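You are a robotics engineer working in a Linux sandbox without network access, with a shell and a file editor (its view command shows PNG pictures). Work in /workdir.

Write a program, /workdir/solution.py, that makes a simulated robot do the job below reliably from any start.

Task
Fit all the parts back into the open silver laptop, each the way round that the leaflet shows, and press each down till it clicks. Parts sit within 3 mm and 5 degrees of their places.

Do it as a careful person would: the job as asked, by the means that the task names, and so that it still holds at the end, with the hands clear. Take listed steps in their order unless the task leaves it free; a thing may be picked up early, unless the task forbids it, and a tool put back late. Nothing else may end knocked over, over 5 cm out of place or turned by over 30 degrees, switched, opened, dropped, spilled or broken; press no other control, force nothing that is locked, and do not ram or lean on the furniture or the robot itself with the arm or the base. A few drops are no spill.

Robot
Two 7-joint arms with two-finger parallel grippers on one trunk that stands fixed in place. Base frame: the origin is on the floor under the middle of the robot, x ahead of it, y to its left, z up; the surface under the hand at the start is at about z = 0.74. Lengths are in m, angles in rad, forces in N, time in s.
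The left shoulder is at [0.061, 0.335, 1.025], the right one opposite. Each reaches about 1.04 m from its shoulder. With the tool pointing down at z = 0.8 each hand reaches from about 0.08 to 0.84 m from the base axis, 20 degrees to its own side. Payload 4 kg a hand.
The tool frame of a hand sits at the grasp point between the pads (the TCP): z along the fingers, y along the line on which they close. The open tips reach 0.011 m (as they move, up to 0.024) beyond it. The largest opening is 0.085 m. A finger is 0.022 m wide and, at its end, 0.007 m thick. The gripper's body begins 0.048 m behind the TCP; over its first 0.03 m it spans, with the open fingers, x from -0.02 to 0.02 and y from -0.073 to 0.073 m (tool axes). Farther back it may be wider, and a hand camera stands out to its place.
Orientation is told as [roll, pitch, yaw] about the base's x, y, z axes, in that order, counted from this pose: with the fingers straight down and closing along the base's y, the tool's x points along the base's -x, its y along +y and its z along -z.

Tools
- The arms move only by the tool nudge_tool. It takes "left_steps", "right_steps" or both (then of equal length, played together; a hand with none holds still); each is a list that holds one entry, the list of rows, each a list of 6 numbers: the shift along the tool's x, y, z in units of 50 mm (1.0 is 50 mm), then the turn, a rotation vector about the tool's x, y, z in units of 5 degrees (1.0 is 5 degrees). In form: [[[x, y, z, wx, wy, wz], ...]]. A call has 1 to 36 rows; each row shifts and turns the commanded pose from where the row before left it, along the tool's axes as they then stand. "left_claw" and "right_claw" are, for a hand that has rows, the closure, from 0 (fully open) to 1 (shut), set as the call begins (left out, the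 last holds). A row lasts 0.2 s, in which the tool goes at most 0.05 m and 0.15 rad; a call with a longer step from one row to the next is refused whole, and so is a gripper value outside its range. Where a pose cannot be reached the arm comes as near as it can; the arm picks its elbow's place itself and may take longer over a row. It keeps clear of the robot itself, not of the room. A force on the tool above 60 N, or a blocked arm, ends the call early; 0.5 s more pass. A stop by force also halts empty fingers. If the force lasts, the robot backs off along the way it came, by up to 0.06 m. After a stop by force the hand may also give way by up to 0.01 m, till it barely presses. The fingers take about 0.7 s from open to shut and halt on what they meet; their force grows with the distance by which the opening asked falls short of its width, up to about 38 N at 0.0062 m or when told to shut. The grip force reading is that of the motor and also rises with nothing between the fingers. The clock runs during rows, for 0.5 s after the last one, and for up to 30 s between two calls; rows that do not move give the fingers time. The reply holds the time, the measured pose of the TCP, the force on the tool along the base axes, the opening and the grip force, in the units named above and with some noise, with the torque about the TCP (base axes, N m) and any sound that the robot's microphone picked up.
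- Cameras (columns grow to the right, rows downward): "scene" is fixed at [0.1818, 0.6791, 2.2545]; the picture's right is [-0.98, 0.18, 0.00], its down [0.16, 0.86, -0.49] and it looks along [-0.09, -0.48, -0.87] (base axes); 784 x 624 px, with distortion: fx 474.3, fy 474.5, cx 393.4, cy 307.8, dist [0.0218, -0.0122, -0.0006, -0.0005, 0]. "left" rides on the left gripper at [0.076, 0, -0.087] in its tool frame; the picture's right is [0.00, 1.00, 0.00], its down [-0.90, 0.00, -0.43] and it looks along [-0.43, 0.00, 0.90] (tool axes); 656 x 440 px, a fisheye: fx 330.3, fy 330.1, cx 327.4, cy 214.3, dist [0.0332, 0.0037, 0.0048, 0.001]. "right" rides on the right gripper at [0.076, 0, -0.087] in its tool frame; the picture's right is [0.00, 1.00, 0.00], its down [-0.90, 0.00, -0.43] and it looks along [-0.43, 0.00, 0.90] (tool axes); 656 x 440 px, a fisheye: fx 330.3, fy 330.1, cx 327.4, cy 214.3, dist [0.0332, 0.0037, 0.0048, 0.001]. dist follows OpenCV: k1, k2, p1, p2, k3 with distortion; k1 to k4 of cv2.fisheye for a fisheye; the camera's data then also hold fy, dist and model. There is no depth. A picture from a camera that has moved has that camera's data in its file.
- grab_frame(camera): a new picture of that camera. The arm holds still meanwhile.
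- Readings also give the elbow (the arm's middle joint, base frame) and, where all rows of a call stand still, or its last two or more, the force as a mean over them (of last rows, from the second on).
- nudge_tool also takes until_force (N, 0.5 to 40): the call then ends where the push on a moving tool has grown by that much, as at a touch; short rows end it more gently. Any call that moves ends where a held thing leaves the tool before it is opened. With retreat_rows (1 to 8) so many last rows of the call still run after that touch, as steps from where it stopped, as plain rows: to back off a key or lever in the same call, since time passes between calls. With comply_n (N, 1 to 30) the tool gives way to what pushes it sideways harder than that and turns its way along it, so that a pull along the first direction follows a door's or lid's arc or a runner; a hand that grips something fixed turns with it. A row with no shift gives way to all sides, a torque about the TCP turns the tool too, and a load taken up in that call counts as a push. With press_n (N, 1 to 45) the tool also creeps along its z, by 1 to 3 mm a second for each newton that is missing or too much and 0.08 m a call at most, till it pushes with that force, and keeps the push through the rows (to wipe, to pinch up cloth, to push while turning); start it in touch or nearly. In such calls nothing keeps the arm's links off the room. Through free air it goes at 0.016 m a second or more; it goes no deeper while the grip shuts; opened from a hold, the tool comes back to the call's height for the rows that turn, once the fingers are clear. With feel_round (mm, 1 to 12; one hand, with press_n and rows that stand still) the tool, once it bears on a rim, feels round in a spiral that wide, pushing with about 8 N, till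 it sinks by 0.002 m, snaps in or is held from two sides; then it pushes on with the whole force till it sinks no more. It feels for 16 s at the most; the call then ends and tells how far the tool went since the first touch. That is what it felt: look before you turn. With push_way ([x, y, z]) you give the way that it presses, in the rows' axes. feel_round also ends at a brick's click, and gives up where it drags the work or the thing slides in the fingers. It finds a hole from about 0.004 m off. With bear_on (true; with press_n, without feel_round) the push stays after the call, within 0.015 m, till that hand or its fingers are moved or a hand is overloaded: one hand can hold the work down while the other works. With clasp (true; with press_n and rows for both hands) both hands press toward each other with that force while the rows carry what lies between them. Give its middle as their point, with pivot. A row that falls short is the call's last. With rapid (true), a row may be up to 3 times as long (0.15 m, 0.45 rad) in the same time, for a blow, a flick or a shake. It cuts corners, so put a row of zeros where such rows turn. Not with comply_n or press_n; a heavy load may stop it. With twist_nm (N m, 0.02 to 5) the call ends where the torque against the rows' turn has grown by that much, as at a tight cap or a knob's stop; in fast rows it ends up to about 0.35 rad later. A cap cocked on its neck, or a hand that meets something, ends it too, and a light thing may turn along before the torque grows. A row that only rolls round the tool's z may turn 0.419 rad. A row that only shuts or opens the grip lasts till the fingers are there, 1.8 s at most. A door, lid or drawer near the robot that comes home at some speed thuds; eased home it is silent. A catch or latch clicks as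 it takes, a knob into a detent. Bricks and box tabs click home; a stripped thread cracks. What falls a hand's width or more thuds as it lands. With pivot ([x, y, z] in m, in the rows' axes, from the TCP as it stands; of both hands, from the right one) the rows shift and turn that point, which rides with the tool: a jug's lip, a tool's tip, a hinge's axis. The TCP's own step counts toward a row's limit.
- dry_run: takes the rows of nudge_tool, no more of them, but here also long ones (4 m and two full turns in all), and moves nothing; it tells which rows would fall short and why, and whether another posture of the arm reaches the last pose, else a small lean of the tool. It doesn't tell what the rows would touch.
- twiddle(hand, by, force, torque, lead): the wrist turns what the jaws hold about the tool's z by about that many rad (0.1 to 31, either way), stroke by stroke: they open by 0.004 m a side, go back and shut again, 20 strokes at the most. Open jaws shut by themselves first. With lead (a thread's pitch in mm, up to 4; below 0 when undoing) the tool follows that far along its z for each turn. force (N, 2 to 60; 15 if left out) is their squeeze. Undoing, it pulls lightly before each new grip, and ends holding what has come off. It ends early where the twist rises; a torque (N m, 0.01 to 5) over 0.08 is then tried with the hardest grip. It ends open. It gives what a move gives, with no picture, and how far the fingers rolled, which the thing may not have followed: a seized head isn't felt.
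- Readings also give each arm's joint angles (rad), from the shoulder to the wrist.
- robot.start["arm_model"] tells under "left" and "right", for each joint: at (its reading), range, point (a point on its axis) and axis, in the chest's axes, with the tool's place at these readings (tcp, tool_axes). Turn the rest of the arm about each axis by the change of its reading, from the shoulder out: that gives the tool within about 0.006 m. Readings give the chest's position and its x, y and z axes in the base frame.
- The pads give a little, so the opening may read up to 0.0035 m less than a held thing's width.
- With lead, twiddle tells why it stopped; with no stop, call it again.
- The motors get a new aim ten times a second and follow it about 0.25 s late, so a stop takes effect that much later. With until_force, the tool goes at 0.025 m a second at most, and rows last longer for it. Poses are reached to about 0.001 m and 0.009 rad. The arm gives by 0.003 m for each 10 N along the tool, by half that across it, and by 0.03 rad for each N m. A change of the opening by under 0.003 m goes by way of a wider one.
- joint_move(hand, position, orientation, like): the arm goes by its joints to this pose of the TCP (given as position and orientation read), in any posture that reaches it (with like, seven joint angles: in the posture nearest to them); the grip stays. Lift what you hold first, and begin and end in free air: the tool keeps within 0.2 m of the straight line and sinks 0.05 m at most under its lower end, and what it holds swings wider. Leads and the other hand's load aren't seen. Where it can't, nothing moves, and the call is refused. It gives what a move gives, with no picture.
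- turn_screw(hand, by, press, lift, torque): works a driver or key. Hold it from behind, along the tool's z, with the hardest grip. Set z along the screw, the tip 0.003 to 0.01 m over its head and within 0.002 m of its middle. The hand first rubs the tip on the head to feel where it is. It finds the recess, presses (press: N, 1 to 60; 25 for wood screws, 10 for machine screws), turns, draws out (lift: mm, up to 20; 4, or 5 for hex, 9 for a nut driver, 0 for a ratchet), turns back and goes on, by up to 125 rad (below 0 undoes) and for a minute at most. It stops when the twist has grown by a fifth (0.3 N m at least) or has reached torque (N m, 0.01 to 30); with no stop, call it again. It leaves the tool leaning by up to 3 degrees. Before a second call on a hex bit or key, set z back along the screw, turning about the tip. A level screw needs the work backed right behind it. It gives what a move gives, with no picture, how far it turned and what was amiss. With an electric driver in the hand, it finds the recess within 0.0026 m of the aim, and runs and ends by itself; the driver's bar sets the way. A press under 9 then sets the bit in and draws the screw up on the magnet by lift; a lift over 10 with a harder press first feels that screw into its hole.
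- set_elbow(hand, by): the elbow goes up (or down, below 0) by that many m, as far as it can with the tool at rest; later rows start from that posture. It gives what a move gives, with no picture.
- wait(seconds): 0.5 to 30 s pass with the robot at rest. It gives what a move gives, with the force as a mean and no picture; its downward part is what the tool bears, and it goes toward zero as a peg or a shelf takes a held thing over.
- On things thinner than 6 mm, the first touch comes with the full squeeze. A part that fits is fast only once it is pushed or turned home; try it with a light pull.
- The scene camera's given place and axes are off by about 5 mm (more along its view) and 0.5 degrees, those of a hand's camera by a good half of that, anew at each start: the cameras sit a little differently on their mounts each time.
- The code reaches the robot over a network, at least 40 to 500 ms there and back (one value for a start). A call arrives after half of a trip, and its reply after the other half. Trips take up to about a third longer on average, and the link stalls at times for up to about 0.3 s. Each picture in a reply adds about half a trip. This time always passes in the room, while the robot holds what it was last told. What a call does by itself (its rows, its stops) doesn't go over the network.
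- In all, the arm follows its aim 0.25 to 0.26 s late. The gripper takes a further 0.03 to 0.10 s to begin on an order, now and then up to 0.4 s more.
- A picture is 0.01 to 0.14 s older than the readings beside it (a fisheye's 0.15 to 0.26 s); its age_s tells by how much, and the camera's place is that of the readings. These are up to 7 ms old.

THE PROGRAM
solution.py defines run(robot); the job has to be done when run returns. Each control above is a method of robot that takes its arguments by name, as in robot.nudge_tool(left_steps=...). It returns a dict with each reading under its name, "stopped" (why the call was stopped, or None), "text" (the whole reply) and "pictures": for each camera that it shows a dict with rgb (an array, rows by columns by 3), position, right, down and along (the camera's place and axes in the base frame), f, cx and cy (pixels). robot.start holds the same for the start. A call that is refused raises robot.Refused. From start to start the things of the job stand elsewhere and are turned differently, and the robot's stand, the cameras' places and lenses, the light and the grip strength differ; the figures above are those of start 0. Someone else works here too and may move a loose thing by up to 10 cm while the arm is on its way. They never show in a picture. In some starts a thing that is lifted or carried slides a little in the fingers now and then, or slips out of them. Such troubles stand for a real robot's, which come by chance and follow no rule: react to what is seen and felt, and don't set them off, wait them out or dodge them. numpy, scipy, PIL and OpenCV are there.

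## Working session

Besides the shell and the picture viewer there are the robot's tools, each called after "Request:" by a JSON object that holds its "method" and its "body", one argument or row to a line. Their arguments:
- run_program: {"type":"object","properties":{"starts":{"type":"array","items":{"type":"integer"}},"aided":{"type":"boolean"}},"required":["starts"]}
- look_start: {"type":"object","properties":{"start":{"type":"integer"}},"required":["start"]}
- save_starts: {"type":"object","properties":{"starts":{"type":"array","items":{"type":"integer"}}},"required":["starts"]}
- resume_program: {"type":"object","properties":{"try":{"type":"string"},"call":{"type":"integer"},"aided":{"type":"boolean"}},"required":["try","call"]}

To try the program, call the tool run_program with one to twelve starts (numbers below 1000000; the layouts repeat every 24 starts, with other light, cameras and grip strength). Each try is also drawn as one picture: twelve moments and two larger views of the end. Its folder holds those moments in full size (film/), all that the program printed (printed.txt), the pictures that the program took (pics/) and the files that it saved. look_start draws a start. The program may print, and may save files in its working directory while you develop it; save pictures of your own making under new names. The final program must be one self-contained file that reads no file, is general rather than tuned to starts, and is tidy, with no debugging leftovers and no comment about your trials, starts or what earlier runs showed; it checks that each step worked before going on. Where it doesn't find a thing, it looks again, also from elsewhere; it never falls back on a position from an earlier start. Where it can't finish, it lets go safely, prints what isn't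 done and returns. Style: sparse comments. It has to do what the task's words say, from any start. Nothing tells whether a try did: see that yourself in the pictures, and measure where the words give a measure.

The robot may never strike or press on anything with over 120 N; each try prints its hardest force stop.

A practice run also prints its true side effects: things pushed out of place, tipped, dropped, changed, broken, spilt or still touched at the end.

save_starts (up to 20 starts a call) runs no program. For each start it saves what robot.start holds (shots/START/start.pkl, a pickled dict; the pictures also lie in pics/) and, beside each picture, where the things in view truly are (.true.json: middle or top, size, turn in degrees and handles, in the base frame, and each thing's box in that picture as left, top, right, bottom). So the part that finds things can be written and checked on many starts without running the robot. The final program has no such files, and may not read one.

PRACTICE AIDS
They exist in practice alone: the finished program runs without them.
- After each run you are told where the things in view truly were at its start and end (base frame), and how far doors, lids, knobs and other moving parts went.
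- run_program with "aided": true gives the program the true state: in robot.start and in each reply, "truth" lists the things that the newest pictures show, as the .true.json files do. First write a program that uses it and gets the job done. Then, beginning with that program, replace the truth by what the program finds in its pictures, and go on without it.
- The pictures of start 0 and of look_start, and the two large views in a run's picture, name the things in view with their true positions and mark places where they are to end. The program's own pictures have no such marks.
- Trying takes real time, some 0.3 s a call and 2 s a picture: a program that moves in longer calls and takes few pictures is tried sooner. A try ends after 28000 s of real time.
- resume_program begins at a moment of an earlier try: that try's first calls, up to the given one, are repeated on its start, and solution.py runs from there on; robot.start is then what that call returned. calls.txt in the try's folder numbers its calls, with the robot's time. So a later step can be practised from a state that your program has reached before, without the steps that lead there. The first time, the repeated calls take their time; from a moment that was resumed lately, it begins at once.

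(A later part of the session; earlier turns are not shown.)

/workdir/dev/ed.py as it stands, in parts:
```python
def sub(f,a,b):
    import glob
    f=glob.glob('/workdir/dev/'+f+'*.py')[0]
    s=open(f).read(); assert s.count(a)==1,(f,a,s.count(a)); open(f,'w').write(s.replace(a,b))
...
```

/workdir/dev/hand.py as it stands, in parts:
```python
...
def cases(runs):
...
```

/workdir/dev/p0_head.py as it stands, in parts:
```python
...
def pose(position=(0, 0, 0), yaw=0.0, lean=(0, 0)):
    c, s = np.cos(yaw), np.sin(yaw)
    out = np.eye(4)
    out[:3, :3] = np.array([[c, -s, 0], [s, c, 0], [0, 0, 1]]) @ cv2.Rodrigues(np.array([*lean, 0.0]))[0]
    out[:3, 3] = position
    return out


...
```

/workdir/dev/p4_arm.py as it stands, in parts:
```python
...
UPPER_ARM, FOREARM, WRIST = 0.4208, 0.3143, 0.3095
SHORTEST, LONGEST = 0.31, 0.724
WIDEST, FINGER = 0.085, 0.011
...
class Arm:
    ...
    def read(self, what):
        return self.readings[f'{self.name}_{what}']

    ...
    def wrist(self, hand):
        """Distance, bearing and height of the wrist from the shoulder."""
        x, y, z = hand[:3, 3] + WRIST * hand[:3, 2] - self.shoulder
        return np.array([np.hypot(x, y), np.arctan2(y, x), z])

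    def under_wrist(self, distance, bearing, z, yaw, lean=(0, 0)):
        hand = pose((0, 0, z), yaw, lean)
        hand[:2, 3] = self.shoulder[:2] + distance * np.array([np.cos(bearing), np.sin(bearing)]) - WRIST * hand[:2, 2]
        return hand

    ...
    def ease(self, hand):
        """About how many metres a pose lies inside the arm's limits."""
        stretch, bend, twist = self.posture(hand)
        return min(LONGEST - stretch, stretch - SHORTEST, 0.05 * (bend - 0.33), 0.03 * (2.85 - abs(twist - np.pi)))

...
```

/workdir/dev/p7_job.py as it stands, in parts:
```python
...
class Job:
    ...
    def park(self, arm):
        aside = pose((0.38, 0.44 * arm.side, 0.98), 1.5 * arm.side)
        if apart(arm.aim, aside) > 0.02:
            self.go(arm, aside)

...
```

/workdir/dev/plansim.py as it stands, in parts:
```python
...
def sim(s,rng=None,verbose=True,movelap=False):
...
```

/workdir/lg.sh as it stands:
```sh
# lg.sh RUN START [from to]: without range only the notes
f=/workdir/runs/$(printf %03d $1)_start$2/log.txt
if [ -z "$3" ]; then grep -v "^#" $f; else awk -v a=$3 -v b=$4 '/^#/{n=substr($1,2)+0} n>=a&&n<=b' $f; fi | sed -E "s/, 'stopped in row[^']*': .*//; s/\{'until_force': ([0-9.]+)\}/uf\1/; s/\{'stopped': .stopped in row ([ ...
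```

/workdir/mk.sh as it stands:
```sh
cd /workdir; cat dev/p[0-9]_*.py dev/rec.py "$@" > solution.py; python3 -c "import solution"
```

Request:
{"method": "run_program", "body": {
  "starts": [49,51,52,55,56,57]
}}

```text
start 49: the program ran to its end; ended at 426 s after 171 calls; force stops 0; side effects: none; picture: runs/015_start49/film.png
truly, at the start (base frame, m): silver laptop middle [0.521, 0.025, 0.75], turned -179.0 degrees; blower fan middle [0.443, 0.204, 0.745], turned 31.0 degrees; copper heat pipe middle [0.613, 0.259, 0.744], turned -90.0 degrees; laptop ram board middle [0.501, -0.242, 0.756], turned -113.0 degrees; wifi module middle [0.587, -0.259, 0.756], turned -113.0 degrees; yellow clock cell middle [0.568, -0.303, 0.757], turned -113.0 degrees; slim disk middle [0.724, -0.387, 0.744], turned 4.0 degrees; blue port board middle [0.471, -0.316, 0.758], turned -113.0 degrees; charging board middle [0.548, -0.349, 0.76], turned -113.0 degrees; flat battery middle [0.778, 0.268, 0.745], turned -91.0 degrees; laptop speaker middle [0.557, 0.395, 0.745], turned -84.0 degrees; laptop speaker middle [0.325, 0.227, 0.745], turned 4.0 degrees; pink parts rest middle [0.523, -0.286, 0.747], turned -113.0 degrees; power module middle [0.543, 0.462, 0.766], turned -90.0 degrees; red ram stick middle [0.685, 0.458, 0.763], turned -90.0 degrees; finned heat sink middle [0.543, 0.54, 0.763], turned -90.0 degrees
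truly, at the end (base frame, m): silver laptop middle [0.521, 0.025, 0.75], turned -179.0 degrees; blower fan middle [0.632, 0.103, 0.756], turned -179.0 degrees; copper heat pipe middle [0.609, 0.079, 0.759], turned -179.0 degrees; laptop ram board middle [0.56, 0.0, 0.759], turned -179.0 degrees; wifi module middle [0.474, 0.086, 0.757], turned -179.0 degrees; yellow clock cell middle [0.428, 0.087, 0.756], turned 10.0 degrees; slim disk middle [0.442, 0.015, 0.756], turned -179.0 degrees; blue port board middle [0.373, 0.078, 0.758], turned -179.0 degrees; charging board middle [0.373, 0.002, 0.76], turned -179.0 degrees; flat battery middle [0.523, -0.054, 0.756], turned -179.0 degrees; laptop speaker middle [0.391, -0.064, 0.756], turned 1.0 degrees; laptop speaker middle [0.655, -0.058, 0.756], turned -179.0 degrees; power module middle [0.543, 0.462, 0.766], turned -90.0 degrees; finned heat sink middle [0.543, 0.54, 0.763], turned -90.0 degrees; pink parts rest middle [0.523, -0.286, 0.747], turned -113.0 degrees; cooler fan middle [0.523, 0.638, 0.753], turned -90.0 degrees
All parts have clicked home.

start 51: the program ran to its end; ended at 536 s after 235 calls; force stops 0; side effects: none; picture: runs/015_start51/film.png
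truly, at the start (base frame, m): silver laptop middle [0.64, 0.031, 0.75], turned -91.0 degrees; blower fan middle [0.395, 0.318, 0.745], turned -42.0 degrees; copper heat pipe middle [0.625, 0.356, 0.744], turned -92.0 degrees; laptop ram board middle [0.536, -0.237, 0.756], turned -83.0 degrees; wifi module middle [0.62, -0.209, 0.756], turned -83.0 degrees; yellow clock cell middle [0.625, -0.256, 0.757], turned -83.0 degrees; slim disk middle [0.731, -0.3, 0.744], turned -82.0 degrees; blue port board middle [0.548, -0.316, 0.758], turned -83.0 degrees; charging board middle [0.631, -0.306, 0.76], turned -83.0 degrees; flat battery middle [0.823, 0.413, 0.745], turned 19.0 degrees; laptop speaker middle [0.455, 0.148, 0.745], turned -105.0 degrees; laptop speaker middle [0.39, 0.154, 0.745], turned -159.0 degrees; pink parts rest middle [0.578, -0.264, 0.747], turned -83.0 degrees; power module middle [0.543, 0.512, 0.766], turned -90.0 degrees; leaflet middle [0.878, 0.037, 0.873], turned -89.0 degrees; red ram stick middle [0.685, 0.508, 0.763], turned -90.0 degrees
truly, at the end (base frame, m): silver laptop middle [0.64, 0.032, 0.75], turned -91.0 degrees; blower fan middle [0.567, 0.145, 0.756], turned -91.0 degrees; copper heat pipe middle [0.59, 0.122, 0.759], turned -92.0 degrees; laptop ram board middle [0.667, 0.069, 0.759], turned -91.0 degrees; wifi module middle [0.577, -0.013, 0.757], turned -92.0 degrees; yellow clock cell middle [0.574, -0.059, 0.756], turned 180.0 degrees; slim disk middle [0.646, -0.048, 0.756], turned -91.0 degrees; blue port board middle [0.581, -0.114, 0.758], turned -91.0 degrees; charging board middle [0.656, -0.118, 0.76], turned -91.0 degrees; flat battery middle [0.719, 0.03, 0.756], turned -91.0 degrees; laptop speaker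 middle [0.723, -0.102, 0.756], turned 89.0 degrees; laptop speaker middle [0.729, 0.162, 0.756], turned 88.0 degrees; power module middle [0.543, 0.512, 0.766], turned -90.0 degrees; finned heat sink middle [0.543, 0.59, 0.763], turned -90.0 degrees; pink parts rest middle [0.578, -0.264, 0.747], turned -83.0 degrees; black video plug middle [0.625, -0.565, 0.745], turned -90.0 degrees
ram board: it slipped out of the fingers
ram board: the fingers did not close on it as they should
disk: stopped in row 9 (right hand): the held thing left the tool; the commanded pose is now the measured one
battery: stopped in row 13 (left hand): the held thing left the tool; the commanded pose is now the measured one
battery: the fingers did not close on it as they should
All parts have clicked home.

start 52: the program ran to its end; ended at 412 s after 191 calls; force stops 0; side effects: none; picture: runs/015_start52/film.png
truly, at the start (base frame, m): silver laptop middle [0.641, 0.055, 0.75], turned -87.0 degrees; blower fan middle [0.412, -0.004, 0.745], turned -85.0 degrees; copper heat pipe middle [0.611, 0.405, 0.744], turned -75.0 degrees; laptop ram board middle [0.548, -0.219, 0.756], turned -116.0 degrees; wifi module middle [0.634, -0.241, 0.756], turned -116.0 degrees; yellow clock cell middle [0.613, -0.284, 0.757], turned -116.0 degrees; slim disk middle [0.759, -0.307, 0.744], turned -64.0 degrees; blue port board middle [0.515, -0.292, 0.758], turned -116.0 degrees; charging board middle [0.591, -0.329, 0.76], turned -116.0 degrees; flat battery middle [0.795, 0.42, 0.745], turned -40.0 degrees; laptop speaker middle [0.32, 0.374, 0.745], turned 131.0 degrees; laptop speaker middle [0.436, 0.258, 0.745], turned 45.0 degrees; pink parts rest middle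 [0.569, -0.265, 0.747], turned -116.0 degrees; black video plug middle [0.625, -0.515, 0.745], turned -90.0 degrees; power module middle [0.543, 0.562, 0.766], turned -90.0 degrees
truly, at the end (base frame, m): silver laptop middle [0.641, 0.055, 0.75], turned -87.0 degrees; blower fan middle [0.56, 0.164, 0.756], turned -87.0 degrees; copper heat pipe middle [0.585, 0.141, 0.759], turned -88.0 degrees; laptop ram board middle [0.666, 0.094, 0.759], turned -88.0 degrees; wifi module middle [0.582, 0.006, 0.757], turned -87.0 degrees; slim disk middle [0.653, -0.024, 0.756], turned -87.0 degrees; blue port board middle [0.592, -0.094, 0.758], turned -88.0 degrees; flat battery middle [0.795, 0.42, 0.745], turned -40.0 degrees; laptop speaker middle [0.33, 0.36, 0.745], turned 131.0 degrees; laptop speaker middle [0.721, 0.191, 0.756], turned -87.0 degrees; power module middle [0.543, 0.562, 0.766], turned -90.0 degrees; finned heat sink middle [0.543, 0.64, 0.763], turned -90.0 degrees; red ram stick middle [0.685, 0.558, 0.763], turned -90.0 degrees; cooler fan middle [0.523, 0.738, 0.753], turned -90.0 degrees; red ram stick middle [0.685, 0.6, 0.763], turned -90.0 degrees; card rack middle [0.623, 0.662, 0.747], turned -90.0 degrees
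fan: stopped in row 8 (right hand): the held thing left the tool; the commanded pose is now the measured one
fan: the fingers met something on the way down
charging board: stopped in row 8 (right hand): the held thing left the tool; the commanded pose is now the measured one
disk: stopped in row 5 (right hand): the held thing left the tool; the commanded pose is now the measured one
speaker: the arm fell short of its aim
speaker: the arm fell short of its aim
speaker: the arm fell short of its aim
speaker: the arm fell short of its aim
speaker: the arm fell short of its aim
speaker: the arm fell short of its aim
speaker: the arm fell short of its aim
speaker: the arm fell short of its aim
speaker: the arm fell short of its aim
speaker: the arm fell short of its aim
speaker: the arm fell short of its aim
speaker: the arm fell short of its aim
speaker: the arm fell short of its aim
speaker: the arm fell short of its aim
Stopping: the speaker could not be fitted
Not fitted: speaker, battery

start 55: the program ran to its end; ended at 382 s after 163 calls; force stops 0; side effects: none; picture: runs/015_start55/film.png
truly, at the start (base frame, m): silver laptop middle [0.478, -0.028, 0.75], turned 12.0 degrees; blower fan middle [0.399, 0.23, 0.745], turned 93.0 degrees; copper heat pipe middle [0.644, 0.214, 0.744], turned -90.0 degrees; laptop ram board middle [0.471, -0.381, 0.756], turned -68.0 degrees; wifi module middle [0.543, -0.332, 0.756], turned -68.0 degrees; yellow clock cell middle [0.562, -0.376, 0.757], turned -68.0 degrees; slim disk middle [0.57, -0.23, 0.744], turned -16.0 degrees; blue port board middle [0.503, -0.454, 0.758], turned -68.0 degrees; charging board middle [0.581, -0.422, 0.76], turned -68.0 degrees; flat battery middle [0.787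, 0.187, 0.745], turned -69.0 degrees; laptop speaker middle [0.531, 0.208, 0.745], turned 127.0 degrees; laptop speaker middle [0.577, 0.346, 0.745], turned 27.0 degrees; pink parts rest middle [0.518, -0.396, 0.747], turned -68.0 degrees; power module middle [0.543, 0.412, 0.766], turned -90.0 degrees; red ram stick middle [0.685, 0.408, 0.763], turned -90.0 degrees; leaflet middle [0.789, -0.163, 0.873], turned -91.0 degrees
truly, at the end (base frame, m): silver laptop middle [0.477, -0.028, 0.75], turned 12.0 degrees; blower fan middle [0.383, -0.125, 0.756], turned 12.0 degrees; copper heat pipe middle [0.401, -0.096, 0.759], turned 12.0 degrees; laptop ram board middle [0.434, -0.01, 0.759], turned 12.0 degrees; wifi module middle [0.535, -0.079, 0.757], turned 12.0 degrees; yellow clock cell middle [0.58, -0.072, 0.756], turned -116.0 degrees; slim disk middle [0.554, -0.003, 0.756], turned 12.0 degrees; blue port board middle [0.632, -0.052, 0.758], turned 11.0 degrees; charging board middle [0.619, 0.022, 0.76], turned 11.0 degrees; flat battery middle [0.461, 0.05, 0.756], turned 12.0 degrees; laptop speaker middle [0.33, 0.03, 0.756], turned 12.0 degrees; laptop speaker middle [0.589, 0.084, 0.756], turned 12.0 degrees; power module middle [0.543, 0.412, 0.766], turned -90.0 degrees; pink parts rest middle [0.518, -0.396, 0.747], turned -68.0 degrees; finned heat sink middle [0.543, 0.49, 0.763], turned -90.0 degrees; cooler fan middle [0.523, 0.588, 0.753], turned -90.0 degrees
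All parts have clicked home.

start 56: the program ran to its end; ended at 588 s after 249 calls; force stops 0; side effects: none; picture: runs/015_start56/film.png
truly, at the start (base frame, m): silver laptop middle [0.619, -0.073, 0.75], turned -89.0 degrees; blower fan middle [0.411, 0.026, 0.745], turned 130.0 degrees; copper heat pipe middle [0.666, 0.224, 0.744], turned -106.0 degrees; laptop ram board middle [0.451, -0.362, 0.756], turned -65.0 degrees; wifi module middle [0.521, -0.309, 0.756], turned -65.0 degrees; yellow clock cell middle [0.542, -0.352, 0.757], turned -65.0 degrees; slim disk middle [0.684, -0.375, 0.744], turned 9.0 degrees; blue port board middle [0.487, -0.433, 0.758], turned -65.0 degrees; charging board middle [0.563, -0.397, 0.76], turned -65.0 degrees; flat battery middle [0.865, 0.263, 0.745], turned -19.0 degrees; laptop speaker middle [0.548, 0.159, 0.745], turned -123.0 degrees; laptop speaker middle [0.337, 0.139, 0.745], turned 162.0 degrees; power module middle [0.543, 0.412, 0.766], turned -90.0 degrees; pink parts rest middle [0.499, -0.374, 0.747], turned -65.0 degrees; red ram stick middle [0.685, 0.408, 0.763], turned -90.0 degrees; red ram stick middle [0.685, 0.45, 0.763], turned -90.0 degrees
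truly, at the end (base frame, m): silver laptop middle [0.62, -0.073, 0.75], turned -89.0 degrees; blower fan middle [0.541, 0.038, 0.756], turned -89.0 degrees; copper heat pipe middle [0.566, 0.015, 0.759], turned -89.0 degrees; laptop ram board middle [0.645, -0.034, 0.759], turned -89.0 degrees; wifi module middle [0.559, -0.12, 0.757], turned -88.0 degrees; yellow clock cell middle [0.558, -0.166, 0.756], turned 145.0 degrees; slim disk middle [0.629, -0.153, 0.756], turned -89.0 degrees; blue port board middle [0.567, -0.221, 0.758], turned -89.0 degrees; charging board middle [0.643, -0.221, 0.76], turned -88.0 degrees; flat battery middle [0.699, -0.071, 0.756], turned -89.0 degrees; laptop speaker middle [0.708, -0.203, 0.756], turned -89.0 degrees; power module middle [0.543, 0.412, 0.766], turned -90.0 degrees; pink parts rest middle [0.499, -0.374, 0.747], turned -65.0 degrees; finned heat sink middle [0.543, 0.49, 0.763], turned -90.0 degrees; cooler fan middle [0.523, 0.588, 0.753], turned -90.0 degrees; card rack middle [0.623, 0.512, 0.747], turned -90.0 degrees
fan: it did not click
fan: stopped in row 4 (left hand): the held thing left the tool; the commanded pose is now the measured one
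port board: stopped in row 8 (right hand): the held thing left the tool; the commanded pose is now the measured one
All parts have clicked home.

start 57: the program ran to its end; ended at 370 s after 159 calls; force stops 0; side effects: none; picture: runs/015_start57/film.png
truly, at the start (base frame, m): silver laptop middle [0.527, -0.04, 0.75], turned -167.0 degrees; blower fan middle [0.476, 0.322, 0.745], turned -164.0 degrees; copper heat pipe middle [0.637, 0.233, 0.744], turned -100.0 degrees; laptop ram board middle [0.42, -0.274, 0.756], turned -94.0 degrees; wifi module middle [0.507, -0.262, 0.756], turned -94.0 degrees; yellow clock cell middle [0.503, -0.31, 0.757], turned -94.0 degrees; slim disk middle [0.6, -0.273, 0.744], turned -64.0 degrees; blue port board middle [0.416, -0.354, 0.758], turned -94.0 degrees; charging board middle [0.5, -0.36, 0.76], turned -94.0 degrees; flat battery middle [0.808, 0.284, 0.745], turned -147.0 degrees; laptop speaker middle [0.5, 0.198, 0.745], turned -108.0 degrees; laptop speaker middle [0.403, 0.213, 0.745], turned 165.0 degrees; pink parts rest middle [0.455, -0.308, 0.747], turned -94.0 degrees; power module middle [0.543, 0.412, 0.766], turned -90.0 degrees
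truly, at the end (base frame, m): silver laptop middle [0.527, -0.04, 0.75], turned -167.0 degrees; blower fan middle [0.619, 0.059, 0.756], turned -167.0 degrees; copper heat pipe middle [0.602, 0.031, 0.759], turned -167.0 degrees; laptop ram board middle [0.57, -0.057, 0.759], turned -167.0 degrees; wifi module middle [0.468, 0.011, 0.757], turned -168.0 degrees; yellow clock cell middle [0.423, 0.002, 0.756], turned 39.0 degrees; slim disk middle [0.451, -0.065, 0.756], turned -167.0 degrees; blue port board middle [0.371, -0.018, 0.758], turned -167.0 degrees; charging board middle [0.386, -0.092, 0.76], turned -167.0 degrees; flat battery middle [0.544, -0.117, 0.756], turned -167.0 degrees; laptop speaker middle [0.417, -0.153, 0.757], turned 12.0 degrees; laptop speaker middle [0.675, -0.094, 0.756], turned -167.0 degrees; power module middle [0.543, 0.412, 0.766], turned -90.0 degrees; finned heat sink middle [0.543, 0.49, 0.763], turned -90.0 degrees; pink parts rest middle [0.455, -0.308, 0.747], turned -94.0 degrees; cooler fan middle [0.523, 0.588, 0.753], turned -90.0 degrees
All parts have clicked home.
```

```bash
cd /workdir && sh lg.sh 15 52 | tail -60 | head -40; grep -n "fell short" runs/015_start52/log.txt | head -2
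```

```text
  install wifi module done at call 103 t=239.9
  == charging board insert right cost 0.7 w=16.5 frame (4.2 0 29.3 -90) to (667.5 -92.9 753.6 -87.9)
  see charging board r=0.02 0.75 (591 -328.2 754 -116.4) 
  grasp w=0.0164 (4.2 0.2 29.9 -90)
  !! advance stopped in row 8 (right hand): the held thing left the tool
  see charging board r=0.28 0.94 (672.9 -154.8 740 -117.5) 
  == charging board insert right cost 1.7 w=16.5 frame (4.2 0 29.3 90) to (667.5 -92.9 753.6 -87.9)
  see charging board r=0.02 0.94 (673.5 -155.3 740 -117.9) 
  grasp w=0.0168 (4.2 0.5 29 90)
  check_hold 0.86 0.86 (4.2 0.3 29.1 90) -> (668.7 -93.3 791.6 0.1 0 -88.2) 
  fit_laptop 0.89 (642.9 55.1 740 -87.8)
  lower clicks 4 (-0.3 -0.1 0 0 0.1 0.1)
  install charging board done at call 121 t=276.3
  == port board insert right cost 0.8 w=36 frame (6.5 0 26 0) to (592.6 -93.9 753.6 -87.8)
  see port board r=0.02 0.83 (515.4 -291.9 754 -116.2) 
  grasp w=0.0361 (6.3 0 26.3 0)
  check_hold 0.97 0.97 (6.2 0.3 26.5 0.3) -> (592.8 -93.9 793.2 0.2 0.1 -88) 
  fit_laptop 0.99 (642.4 54.6 740 -87.8)
  lower clicks 5 (-0.3 -0.2 0.5 0 0.3 -0.3)
  install port board done at call 131 t=296.0
  == disk insert right cost 0.6 w=54 frame (0 0 22.7 0) to (653.4 -25 751.5 -87.8)
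  see disk r=0.02 0.87 (759.3 -307 740 -64.2) 
  grasp w=0.0538 (0.2 0 22.5 0)
  !! advance stopped in row 5 (right hand): the held thing left the tool
  see disk r=0.28 1.00 (758 -307.3 740 -64.3) 
  == disk insert right cost 0.8 w=54 frame (0 0 22.7 180) to (653.4 -25 751.5 -87.8)
  see disk r=0.02 0.96 (758.7 -307 740 -64.3) 
  grasp w=0.054 (-0.1 0 23.1 180)
  check_hold 1.00 1.00 (-0.3 -0.2 23.1 -179.7) -> (653.8 -24.5 792.6 0.2 0 -88) 
  fit_laptop 0.95 (642.2 55.5 740 -87.8)
  lower clicks 5 (0 0.2 2.5 0.1 -0.1 -0.3)
  press True
  install disk done at call 153 t=337.7
  == speaker insert left cost 0.5 w=22 frame (0 0 26.6 0) to (722.9 190.8 750.6 -87.8)
  see speaker r=0.02 0.97 (436 258.6 740 45.1) 
  grasp w=0.0222 (0 0 27 0)
  check_hold 0.98 0.98 (0.4 0 27 0.1) -> (723.6 190.8 793.4 -88.1) 
  fit_laptop 0.94 (640.8 55.5 740 -87.6)
  lower clicks 3 (-0.1 0.1 0.3 0.1 0.2 0)
  install speaker done at call 165 t=368.3
318:  !! advance the arm fell short of its aim
325:  !! advance the arm fell short of its aim
```

```bash
cd /workdir && sed -n 308,340p runs/015_start52/log.txt | cut -c1-520; grep -c . runs/015_start52/log.txt; tail -5 runs/015_start52/log.txt | cut -c1-400; python3 - <<'P'
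import pickle
s=pickle.load(open('/workdir/shots/0/start.pkl','rb'))
import numpy as np
for a in('left','right'):
    m=s['arm_model'][a]
    print(a,{k:np.round(v,3).tolist() for k,v in m.items() if k in('range','at')})
P
```

```text
#167 t=381.4 r n=31 d=[584.0, -325.9, 192.5] {'claw': 0.341} p=[319.7, 373.1, 820.6] o=[0.0, 0.143, -2.431] F=[-0.5, 0.29, 0.1] w=0.0559 g=0.1 j=[1.2, 1.3, -0.2, 0.4, 0.3, 1.4, -0.6] 
#168 grab right
#168 creep (0.1 0.3 -0.1 0 0.1 0.1)
  recognise speaker r=0.02 0.93 (320.2 374.5 740 130.6) 
#169 t=385.2 r n=15 d=[-7.1, -0.7, 51.5] {'until_force': 5} p=[319.5, 374.0, 768.5] o=[0.0, 0.143, -2.431] F=[-0.8, -0.2, 0.6] w=0.0559 g=0.0 j=[1.2, 1.3, -0.2, 0.5, 0.3, 1.2, -0.6] 
#170 t=386.0 r n=1 d=[-0.4, 0.0, 0.8] {'until_force': 5} p=[319.9, 373.0, 767.5] o=[0.0, 0.143, -2.431] F=[0.2, -0.2, 0.6] w=0.0559 g=0.0 j=[1.2, 1.3, -0.2, 0.5, 0.3, 1.2, -0.6] 
#171 t=387.1 r n=2 d=[0.0, 0.0, 0.0] {'claw': 0.553} p=[319.9, 373.4, 768.3] o=[-0.002, 0.143, -2.431] F=[0.04, 0.18, 0.85] w=0.0441 g=21.1 j=[1.2, 1.3, -0.2, 0.5, 0.3, 1.2, -0.6] 
  grasp w=0.0441 (0 1.2 27.5 0 8 90)
#172 t=388.7 r n=5 d=[7.0, 0.0, -49.6]  p=[319.0, 373.4, 817.5] o=[-0.002, 0.143, -2.431] F=[-0.4, -1.0, -0.3] w=0.0441 g=21.7 j=[1.2, 1.3, -0.2, 0.4, 0.3, 1.3, -0.6] 
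#173 t=390.4 r n=17 d=[209.6, 588.6, 26.4]  p=[361.9, 354.1, 817.2] o=[-0.004, 0.138, -2.484] F=[-0.8, 0.3, -0.2] w=0.0441 g=21.4 j=[1.1, 1.3, -0.2, 0.4, 0.3, 1.3, -0.6] {'right hand out of reach, approached as far as the arm can': 'row 2 (row 2: the arm would meet the other arm; short by 0.039 m and 0.035 rad)'}
  !! advance the arm fell short of its aim
#174 t=392.4 r n=3 d=[-22.2, -24.1, -6.3]  p=[330.8, 358.8, 819.6] o=[0.003, 0.143, -2.426] F=[-0.34, 0.07, -0.21] w=0.0441 g=21.8 j=[1.2, 1.2, -0.2, 0.5, 0.3, 1.3, -0.6] 
#175 t=396.7 r n=19 d=[-7.9, 0.0, 56.4] {'until_force': 3} p=[329.6, 359.4, 768.4] o=[0.003, 0.143, -2.428] F=[0.0, -0.1, -0.5] w=0.0441 g=21.2 j=[1.2, 1.3, -0.3, 0.6, 0.4, 1.2, -0.6] {'stopped': "stopped in row 19 (right hand): touch", 'stopped in row 19 (right hand)': "touch"}
#176 t=398.5 r n=5 d=[3.5, 0.0, -24.8] {'claw': 0.364} p=[329.4, 359.6, 793.4] o=[0.003, 0.143, -2.428] F=[-0.8, -0.5, -0.7] w=0.0541 g=0.0 j=[1.2, 1.2, -0.3, 0.6, 0.3, 1.2, -0.6] 
#177 t=399.5 r n=2 d=[2.7, 0.0, -19.5]  p=[329.1, 359.5, 813.7] o=[0.003, 0.143, -2.428] F=[-0.9, -0.2, -0.1] w=0.0541 g=0.1 j=[1.2, 1.2, -0.3, 0.5, 0.3, 1.3, -0.6] 
  next_move == speaker insert right cost 2.8 w=22 frame (-2.3 0 28.4 0 12 180) to (732.3 -72.7 750.6 92.4)
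#178 t=401.6 r n=14 d=[7.6, -14.9, -7.7] {'claw': 0.6} p=[338.9, 375.6, 817.5] o=[0.004, 0.175, -1.569] F=[0.4, 0.9, 0.5] w=0.0341 g=0.0 j=[1.1, 1.3, -0.4, 0.5, 0.4, 1.3, 0.3] {'right hand out of reach, approached as far as the arm can': 'row 7 (row 7: the arm would meet the other arm; short by 0.001 m and 0.052 rad)'}
  !! advance the arm fell short of its aim
  next_move == speaker insert right cost 2.6 w=22 frame (-2.3 0 28.4 0 12 180) to (732.3 -72.7 750.6 92.4)
#179 t=402.6 r n=8 d=[-12.4, -13.2, -6.4] {'claw': 0.6} p=[338.9, 375.7, 817.5] o=[0.004, 0.175, -1.571] F=[-0.3, 0.2, 0.5] w=0.0341 g=0.0 j=[1.1, 1.3, -0.4, 0.5, 0.4, 1.3, 0.3] {'right hand out of reach, approached as far as the arm can': 'row 1 (row 1: the arm would meet the other arm; short by 0.001 m and 0.122 rad)'}
  !! advance the arm fell short of its aim
#180 t=403.4 r n=29 d=[-788.6, 16.9, -241.4]  p=[338.9, 375.7, 817.5] o=[0.004, 0.176, -1.571] F=[0.4, 0.2, -0.4] w=0.0341 g=0.1 j=[1.1, 1.3, -0.4, 0.5, 0.4, 1.3, 0.3] {'right hand out of reach, approached as far as the arm can': 'row 1 (row 1: the arm would meet the other arm; short by 0.044 m and 0.0 rad)'}
  !! search the arm fell short of its aim
#181 t=404.2 r n=29 d=[-788.5, 16.9, -241.9]  p=[339.0, 375.7, 817.5] o=[0.004, 0.175, -1.571] F=[-0.2, 0.0, -0.4] w=0.0341 g=0.1 j=[1.1, 1.3, -0.4, 0.5, 0.4, 1.3, 0.3] {'right hand out of reach, approached as far as the arm can': 'row 1 (row 1: the arm would meet the other arm; short by 0.043 m and 0.0 rad)'}
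  !! search the arm fell short of its aim
#182 t=405.0 r n=29 d=[-788.6, 16.8, -241.4]  p=[338.9, 375.7, 817.5] o=[0.004, 0.176, -1.571] F=[0.1, 0.1, 0.0] w=0.0341 g=0.0 j=[1.1, 1.3, -0.4, 0.5, 0.4, 1.3, 0.3] {'right hand out of reach, approached as far as the arm can': 'row 1 (row 1: the arm would meet the other arm; short by 0.043 m and 0.0 rad)'}
  !! search the arm fell short of its aim
#183 t=405.9 r n=29 d=[-788.5, 16.9, -241.9]  p=[338.9, 375.7, 817.5] o=[0.004, 0.175, -1.571] F=[0.1, -0.8, -0.1] w=0.0341 g=0.0 j=[1.1, 1.3, -0.4, 0.5, 0.4, 1.3, 0.3] {'right hand out of reach, approached as far as the arm can': 'row 1 (row 1: the arm would meet the other arm; short by 0.043 m and 0.0 rad)'}
  !! search the arm fell short of its aim
#184 t=406.7 r n=29 d=[-788.6, 16.9, -241.4]  p=[338.9, 375.8, 817.5] o=[0.004, 0.176, -1.571] F=[-0.8, 0.6, -0.3] w=0.0341 g=0.0 j=[1.1, 1.3, -0.4, 0.5, 0.4, 1.3, 0.3] {'right hand out of reach, approached as far as the arm can': 'row 1 (row 1: the arm would meet the other arm; short by 0.043 m and 0.0 rad)'}
  !! search the arm fell short of its aim
#185 t=407.5 r n=29 d=[-788.6, 16.9, -241.9]  p=[339.0, 375.7, 817.5] o=[0.004, 0.175, -1.571] F=[0.7, 0.7, 0.4] w=0.0341 g=0.2 j=[1.1, 1.3, -0.4, 0.5, 0.4, 1.3, 0.3] {'right hand out of reach, approached as far as the arm can': 'row 1 (row 1: the arm would meet the other arm; short by 0.042 m and 0.0 rad)'}
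  !! search the arm fell short of its aim
352
  !! search the arm fell short of its aim
#190 t=411.6 r n=29 d=[-788.6, 16.9, -241.9]  p=[339.0, 375.7, 817.5] o=[0.004, 0.175, -1.571] F=[-0.7, -0.4, -0.7] w=0.0341 g=0.0 j=[1.1, 1.3, -0.4, 0.5, 0.4, 1.3, 0.3] {'right hand out of reach, approached as far as the arm can': 'row 1 (row 1: the arm would meet the other arm; short by 0.043 m and 0.0 rad)'}
  !! search the arm fell short of its aim
  !! install the speaker could not be fitted
#191 t=412.4 r n=29 d=[-788.6, 16.8, -241.4]  p=[338.9, 375.8, 817.5] o=[0.004, 0.176, -1.571] F=[-0.4, -1.2, 0.6] w=0.0341 g=0.0 j=[1.1, 1.3, -0.4, 0.5, 0.4, 1.3, 0.3] {'right hand out of reach, approached as far as the arm can': 'row 1 (row 1: the arm would meet the other arm; short by 0.043 m and 0.0 rad)'}
left {'at': [0.242, 0.411, -0.461, 1.425, 0.183, 1.348, 2.432], 'range': [[-3.054, 3.054], [-2.199, 2.199], [-3.054, 3.054], [0.035, 2.531], [-3.054, 3.054], [-2.042, 2.042], [-3.054, 3.054]]}
right {'at': [-0.764, 0.576, -1.339, 1.473, 0.56, 1.526, 2.582], 'range': [[-3.054, 3.054], [-2.199, 2.199], [-3.054, 3.054], [0.035, 2.531], [-3.054, 3.054], [-2.042, 2.042], [-3.054, 3.054]]}
```

View /workdir/runs/015_start52/film.png

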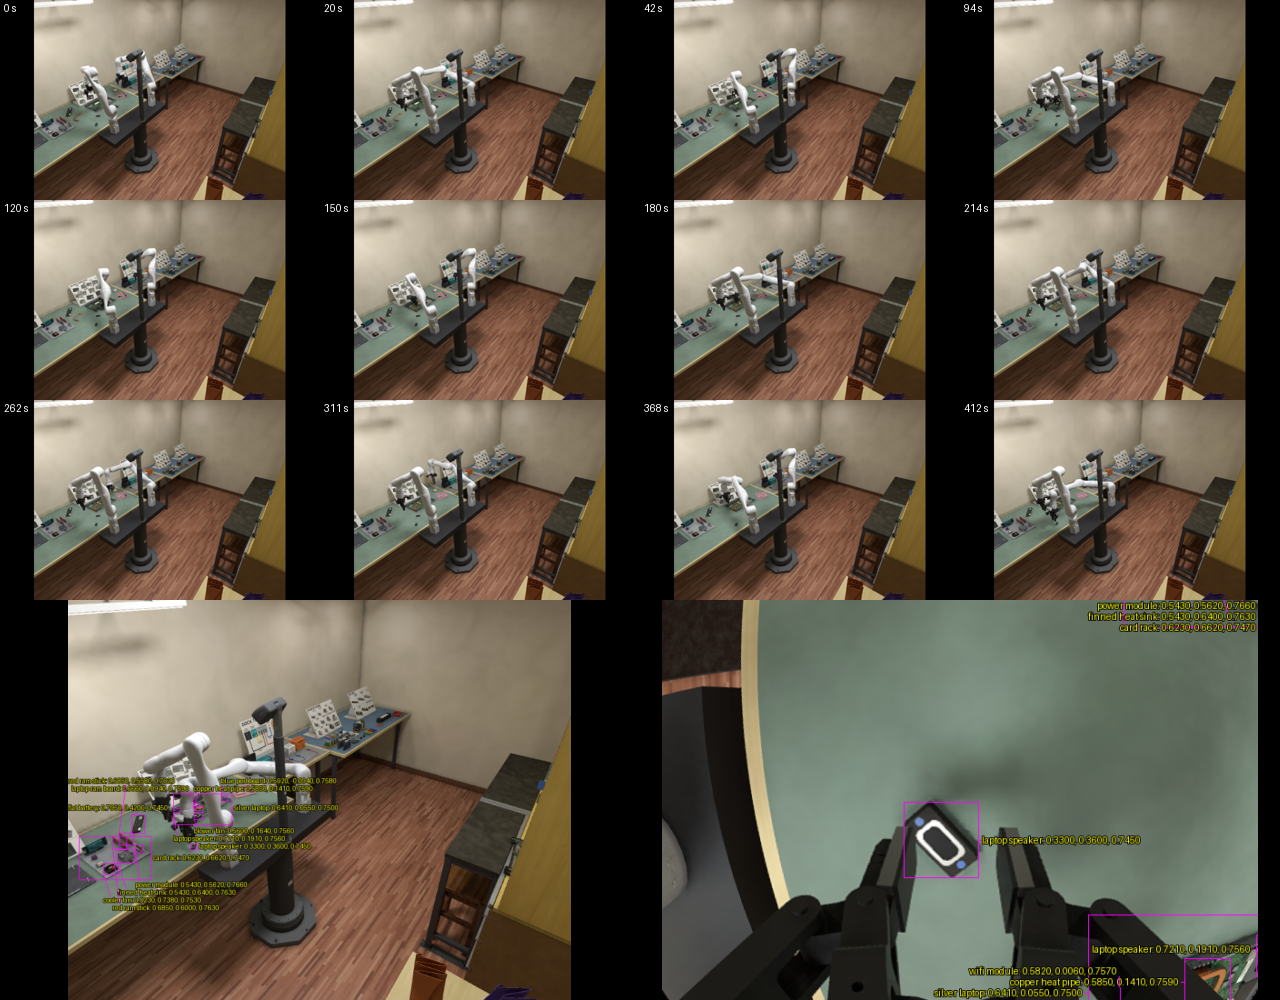

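```bash
cd /workdir && python3 - <<'P'
import json,glob,collections,numpy as np
tall=collections.defaultdict(list)
for f in glob.glob('shots/*/pics/*.true.json'):
    d=json.load(open(f))
    L=d if isinstance(d,list) else d.get('things',d)
    for t in L:
        if t['foot_top_z'][1]>0.82: tall[t['name']].append([*t['centre'][:2],t['foot_top_z'][1]])
for k,v in tall.items():
    v=np.array(v); print(k,len(v),v.min(0),v.max(0))
P
sh lg.sh 15 56 | grep -A16 "== fan" | head -40; sh lg.sh 15 51 | grep -B8 -A6 "did not close" | head -40
```

```text
leaflet 21 [ 0.789 -0.163  1.005] [0.892 0.084 1.005]
  == fan insert right cost 0.6 w=56 frame (0 0 23.7 180) to (541.3 37.7 750.7 -88.9)
  see fan r=0.02 0.98 (411 25.9 740 130.1) 
  grasp w=0.0562 (0.3 0 24 180)
  check_hold 0.98 0.98 (-1.2 0.1 25 0 -2.8 -179.9) -> (540.7 36.7 790.7 -0.1 -2.8 -88.7) 
  fit_laptop 0.93 (619.3 -72.7 740 -89)
  lower clicks 0 (-0.1 0.1 5.5 0.1 -0.3 0.2)
  press False
  !! advance it did not click
  == fan insert left cost 0.3 w=56 frame (0 0 23.7 180) to (541.3 37.9 750.7 -89)
  see fan r=0.02 0.98 (541.6 40.8 753.2 0 3 -88.8) 
  triangulate 1.00 (541.6 41 752.9 -0.1 3.4 -88.8)
  grasp w=0.0561 (0 0 23.5 180)
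  !! advance stopped in row 4 (left hand): the held thing left the tool
  see fan r=0.28 0.96 (555.7 41.4 754.1 3.2 1.2 -102.6) 
  == fan insert left cost 0.7 w=56 frame (0 0 23.7 -90) to (541.3 37.9 750.7 -89)
  see fan r=0.02 0.92 (555.9 41.6 753.8 3.5 1.5 -102.8) 
  triangulate 1.00 (555.8 41.6 753.6 3.5 0.9 -102.7)
  grasp w=0.056 (0 1.1 23 -90)
  check_hold 1.00 1.00 (-0.3 1 23.2 -90) -> (542.6 36.5 792.2 0.2 0.4 -89) 
  fit_laptop 0.83 (619.7 -72.9 740 -88.9)
  lower clicks 0 (0.3 0.4 2 0.2 0.4 -0.2)
  press True
  install fan done at call 75 t=187.3
  == heat pipe insert left cost 0.6 w=8 frame (0 34 26.9 0) to (565.9 14.6 754.6 -88.9)
  see heat pipe r=0.02 0.96 (665.9 224.1 740 -106) 
  grasp w=0.0079 (0.2 34 27.1 0)
  check_hold 0.67 1.00 (1.6 34.1 28.1 -0.1 5.9 0) -> (569.3 14.3 791 0.2 -5.7 -89.1) 
  fit_laptop 0.95 (619.5 -72.4 740 -88.8)
  check_hold 0.90 0.90 (1.4 34 28.1 -0.1 5.9 0.1) -> (566.2 15.3 792.1 0.3 0.1 -89.1) 
  fit_laptop 0.95 (619.8 -72.8 740 -88.8)
  lower clicks 2 (0.7 -0.4 -1.6 0.3 0.1 -0.3)
  grasp w=0.03 (0.8 0 22.6 0 4 0)
  check_hold 0.93 0.93 (0.6 0 22.5 0 4 0.3) -> (666.9 69.4 794.5 -91.7) 
  fit_laptop 1.00 (639.9 31.8 740 -91.7)
  !! lower it slipped out of the fingers
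  see ram board r=0.28 0.84 (666.9 69.3 758.4 0.3 -1.3 -92.5) 
  == ram board insert left cost 4.2 w=30 frame (0 0 21.6 180) to (667 69 756.8 -91.7)
  see ram board r=0.02 0.88 (666.8 69.8 757.5 0 0.4 -92.2) 
  triangulate 0.91 (666.8 69.4 758.5 -92.2)
  !! grasp the fingers did not close on it as they should
  == ram board insert left cost 5.0 w=30 frame (0 0 21.6 0) to (667 69 756.8 -91.7)
  see ram board r=0.02 0.55 (666 66.5 754 -87.2) 
  triangulate 0.92 (667.1 69.3 758.8 -91.1)
  grasp w=0.03 (0.8 0 21.4 0)
  check_hold 0.90 0.90 (1.1 0 21.6 0) -> (667.5 69.9 792.4 0 0.3 -91.9) 
  fit_laptop 0.99 (640.1 31.7 740 -91.5)
--
  install speaker done at call 194 t=445.3
  == battery insert left cost 3.0 w=46 frame (-1.8 0 26.9 0 12 180) to (719.6 29.7 750.6 -91.6)
  see battery r=0.02 0.82 (822.6 413 740 18.6) 
  grasp w=0.046 (-2.2 0 27.1 0 12 180)
  !! advance stopped in row 13 (left hand): the held thing left the tool
  see battery r=0.28 0.91 (612 344.4 740 2.5) 
  == battery insert left cost 2.8 w=46 frame (-0.6 0 25.8 0 4 180) to (719.6 29.7 750.6 -91.6)
  see battery r=0.02 0.81 (611.8 344.4 740 2.6) 
  !! grasp the fingers did not close on it as they should
  == battery insert left cost 3.7 w=46 frame (-0.6 0 25.8 0 4 180) to (719.6 29.7 750.6 -91.6)
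  see battery r=0.02 0.00 False 
  see battery r=0.13 0.90 (602.2 278.3 740 -1.6) 
  == battery insert left cost 4.4 w=46 frame (-0.6 0 25.8 0 4 180) to (719.6 29.7 750.6 -91.6)
  see battery r=0.02 0.82 (602.5 278.5 740 -1.6) 
  grasp w=0.0462 (-0.6 0 26.2 0 4 180)
```

View /workdir/start0/pics/000_scene.png

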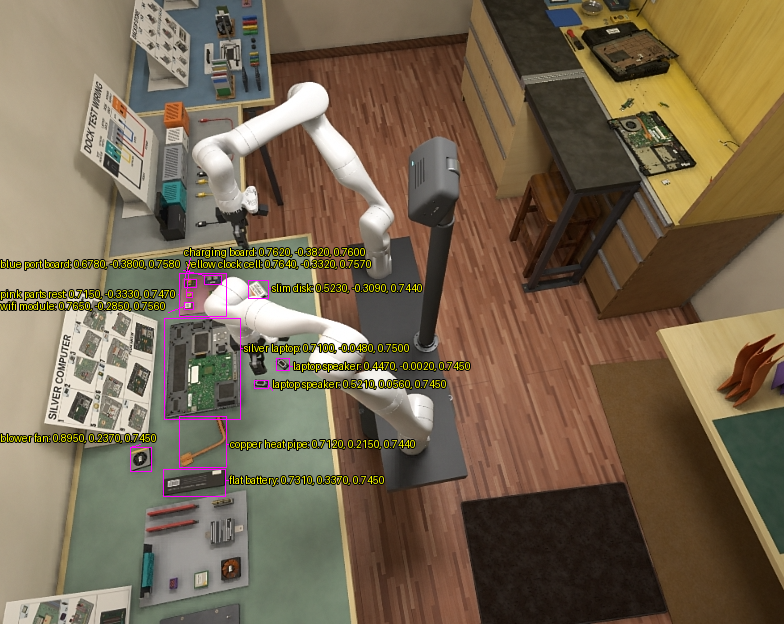

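```bash
cd /workdir/dev && cat ed.py && cat plansim.py
```

```text
def sub(f,a,b):
    import glob
    f=glob.glob('/workdir/dev/'+f+'*.py')[0]
    s=open(f).read(); assert s.count(a)==1,(f,a,s.count(a)); open(f,'w').write(s.replace(a,b))
def cut(f,a,b,new):
    import glob
    f=glob.glob('/workdir/dev/'+f+'*.py')[0]
    s=open(f).read(); assert s.count(a)==1,(f,a,s.count(a)); i=s.index(a); j=s.index(b,i+1) if b else len(s); open(f,'w').write(s[:i]+new+s[j:])
exec(open('/workdir/dev/lib.py').read())
import time,sys
class FR:
    def __init__(s,n): s.start=pickle.load(open(f'/workdir/shots/{n}/start.pkl','rb'))
def sim(s,rng=None,verbose=True,movelap=False):
    r=FR(s); arms=[Arm(r,n,r.start) for n in('left','right')]; sc=Scene(); V=startviews(s); th=truth(s)
    sc.laptop=tpose([t for t in th if t['name']=='silver laptop'][0]); assert sc.find_leaflet(V); sc.leaflet=fit(V,SHEET,sc.leaflet,LYING)[0]
    for k,n in zip(LEAFLET_ORDER,NAMES):
        for p,t in zip([p for p in sc.parts if p.kind is k],[t for t in th if t['name']==n]): p.place=tpose(t)
    sc.map_mat(V); ok=top_view(V,sc.CENTRE,sc.REACH,sc.CELL_SIZE)[2]; c=sc.cells; l=apply(inv(sc.leaflet),c)
    sc.bare|=(cv2.erode(ok,np.ones((3,3)))==0)&(c[...,0]>.25)&(c[...,0]<1)&(abs(c[...,1])<.42)&~((l[...,0]>0)&(abs(l[...,1])<.21))
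    pl=Planner(sc,arms); out=[]; tmax=0
    def go(a,end,load=(),w=.06):
        path=pl.route(a,end,np.vstack([hand_balls(w),*(np.r_[q,0] for q in load)])); d=len(path)-len(a.swing(a.aim,end))
        for p,q in zip([a.aim,*path],path): assert np.linalg.norm((p-q)[:3,3])<.05 and angle_between(p,q)<.15
        a.aim=end; return '+%d'%d if d else ''
    park=lambda a:pose((0.38,0.44*a.side,0.98),a.side*1.5)
    for a in arms: a.aim=park(a)
    for p in sc.parts:
        if rng is not None and p.place[2,3]<.745:
            room=sc.room(p)
            for _ in range(50):
                an=rng.uniform(0,6.28); q=shifted(p.place,*(rng.uniform(.05,.1)*np.array([np.cos(an),np.sin(an)])))@pose(yaw=rng.uniform(-.5,.5))
                if room(footprint(p.model,q))>.015: p.place=q; break
        L=[]
        try:
          for it in range(6):
            t0=time.time(); m=pl.next_move(p); tmax=max(tmax,time.time()-t0); a=m.hold.arm
            for o in arms:
                if o is not a: go(o,park(o))
            c1,h=pl.reach(m.hold,p.model,p.place); x=go(a,hovering(h,p.place),w=wide(m.hold.grip)); roll=lambda h:round(abs(np.degrees(np.arcsin(h[2,1]))))
            d=f'{m.action[0]}{a.name[0].upper()}{np.degrees(lean_of(m.hold.frame)[1]):.0f}'+(f'g{m.hold.grip.cost}' if m.hold.grip.cost else '')+(f'r{roll(h)}' if roll(h) else '')+x
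            if m.action=='rake':
                way=apply(m.place,(FINGER,0,-.024))-apply(h,(FINGER,0,-.024)); n=np.linalg.norm(way); p.place=shifted(p.place,*(way*(n-.01)/n)[:2]); a.aim=shifted(m.place,z=.05); L.append(d+'(%.2f)'%n); continue
            c2,h2=pl.reach(m.hold,p.model,m.place); d+=(f'R{roll(h2)}' if roll(h2) else '')+go(a,hovering(h2,m.place),apply(inv(m.hold.frame),p.model.corners),m.hold.grip.width*MM).replace('+','*'); L.append(d)
            p.place=m.place
            if m.action=='insert':
                p.bay=m.bay; go(a,hovering(pl.press_pose(p,a,m.place,p.kind.spots[0]),m.place)); break
          else: L.append('LOOP!!')
        except Mishap as e: L.append('FAIL!! '+str(e)+str(show(p.place).round()[[0,1,5]]))
        if L not in(['iL0'],['iR0']) and (verbose or '!!' in L[-1]): out.append(p.kind.name[:4]+' '+' '.join(L))
    if out: print(s,'%.1fs'%tmax,', '.join(out),flush=True)
if __name__=='__main__':
    if len(sys.argv)<2:
        for s in range(24): sim(s)
    else:
        for k in range(int(sys.argv[1])):
            for s in range(24): sim(s,np.random.default_rng(s+100*k),False)
```

```bash
cd /workdir/dev && python3 - <<'P'
from ed import *
sub('p4','SHORTEST, LONGEST = 0.31, 0.724','SHORTEST, LONGEST, ACROSS = 0.31, 0.724, 1.15')
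sub('p4','''        return min(LONGEST - stretch, stretch - SHORTEST, 0.05 * (bend - 0.33), 0.03 * (2.85 - abs(twist - np.pi)))''',
'''        return min(LONGEST - stretch, stretch - SHORTEST, 0.05 * (bend - 0.33), 0.03 * (2.85 - abs(twist - np.pi)),
                   0.3 * (ACROSS + self.side * self.wrist(hand)[1]))''')
sub('p7','aside = pose((0.38, 0.44 * arm.side, 0.98), 1.5 * arm.side)','aside = arm.under_wrist(0.38, 0.9 * arm.side, 0.98, 3.1 * arm.side)')
sub('plansim','park=lambda a:pose((0.38,0.44*a.side,0.98),a.side*1.5)','park=lambda a:a.under_wrist(0.38,0.9*a.side,0.98,3.1*a.side)')
P
sh ../mk.sh; time python3 plansim.py | cut -c1-230
```

```text
0 0.3s fan sL28 iL0, ram  iR16, spea iR8g1, spea iL12g1, batt sL0 iR36R3
1 0.4s batt iL0r2
2 0.3s batt rL40+1(0.18) iL0
3 0.3s fan iR4, ram  iR4, batt iL12*11
4 0.3s ram  iR8, spea iR16, batt iL8*3
5 0.3s ram  iL4, batt sL20 iL0*1
6 0.3s spea iL24r9*6, batt iL8
7 0.4s port iR0g1.5, batt iL12*4
8 0.3s batt iL20*10
9 0.4s batt iL8*3
10 0.4s spea iL12
11 0.6s spea sL0g1 iR4, batt iL16*5
12 0.3s spea iL0r2, batt rL28(0.12) iL0
13 0.3s batt sL28*10 iL4*4
14 0.3s heat iL12, disk iR12*5, spea iL8g1
15 0.3s spea sL0 iR4, batt rL20(0.05) sL12 iL-4
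16 0.3s fan sL32 iL0, char iR4, disk iR4+1*1, batt iL0*1
17 0.3s disk sR28g3+2*8 iR0, batt iL0*1
18 0.4s spea iL20+-1*6
19 0.4s spea sL0 iR4, batt iL0r6*-1
20 0.3s disk iR20+-2*7, spea sL36 iL0, batt iL0+3*1
21 0.3s fan iL8*3
22 0.3s char iR12g1.2, port iR8, disk iR8, spea iL16, batt iL4r3
23 0.4s char sR0 iL0, port iR8, disk sR4 iR0, batt sL28 iL0
real	1m8.949s
user	1m7.537s
sys	0m1.448s
```

```bash
cd /workdir/dev && cat > dbg1.py <<'P'
import sys
src=open('plansim.py').read().split("if __name__")[0].replace("except Mishap as e: L.append(","except Mishap as e: CASES.append(copy.deepcopy((s,sc,sc.parts.index(p),[a.aim for a in arms]))); L.append(")
CASES=[]
exec(src)
from multiprocessing import Pool
def one(a):
    s,k=a; CASES.clear(); sim(s,np.random.default_rng(s+100*k),False); return list(CASES)
if __name__=='__main__':
    with Pool(4) as P: C=sum(P.map(one,[(s,k) for k in range(int(sys.argv[1])) for s in range(24)],1),[])
    pickle.dump(C,open('/tmp/cases.pkl','wb')); print(len(C))
P
nproc; head -12 lib.py | cut -c1-200; time OMP_NUM_THREADS=1 OPENBLAS_NUM_THREADS=1 python3 dbg1.py 6
```

```text
2
import glob,os,pickle,json
exec(''.join(open(f).read() for f in sorted(glob.glob('/workdir/dev/p[0-9]_*.py'))))
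np.set_printoptions(precision=2,suppress=True,linewidth=160)
def save(n,rgb): cv2.imwrite('/workdir/pics/'+n,np.ascontiguousarray(np.clip(rgb,0,255).astype(np.uint8)[...,::-1]))
def campose(pic):
    T=np.eye(4); T[:3,:3]=Rotation.from_matrix(np.array([pic['right'],pic['down'],pic['along']]).T).as_matrix(); T[:3,3]=pic['position']; return T@inv(LENS)
def oldview(s,mount):
    p,R=s['pose']; A=np.eye(4); A[:3,:3]=R; A[:3,3]=p; H=(A@TOOL+campose(s['pic']))/2
    H[:3,:3]=Rotation.from_matrix(H[:3,:3]).as_matrix()
    return View(s['pic'],H,s['opening'],mount)
def show(T): return np.r_[T[:3,3]*1e3,np.degrees(lean_of(T)),np.degrees(yaw_of(T))]
def overlay(view,model,place,size=320,hidden=(),pad=1.25,lines=True):
21 0.7s fan FAIL!! it lies out of reach[872. 259.  12.]
15 0.7s batt FAIL!! it lies out of reach[819. 333.  95.]
18 0.8s batt FAIL!! it lies out of reach[833. 419. -78.]
22 0.6s batt FAIL!! it lies out of reach[ 817.  198. -111.]
22 0.6s batt FAIL!! it lies out of reach[ 829.  184. -109.]
15 0.7s batt FAIL!! it lies out of reach[922. 237.  95.]
16 0.7s fan FAIL!! it lies out of reach[877. 144.  15.]
20 0.7s disk FAIL!! it lies out of reach[ 801. -289.    2.]
8
real	3m34.847s
user	6m59.465s
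sys	0m5.656s
```

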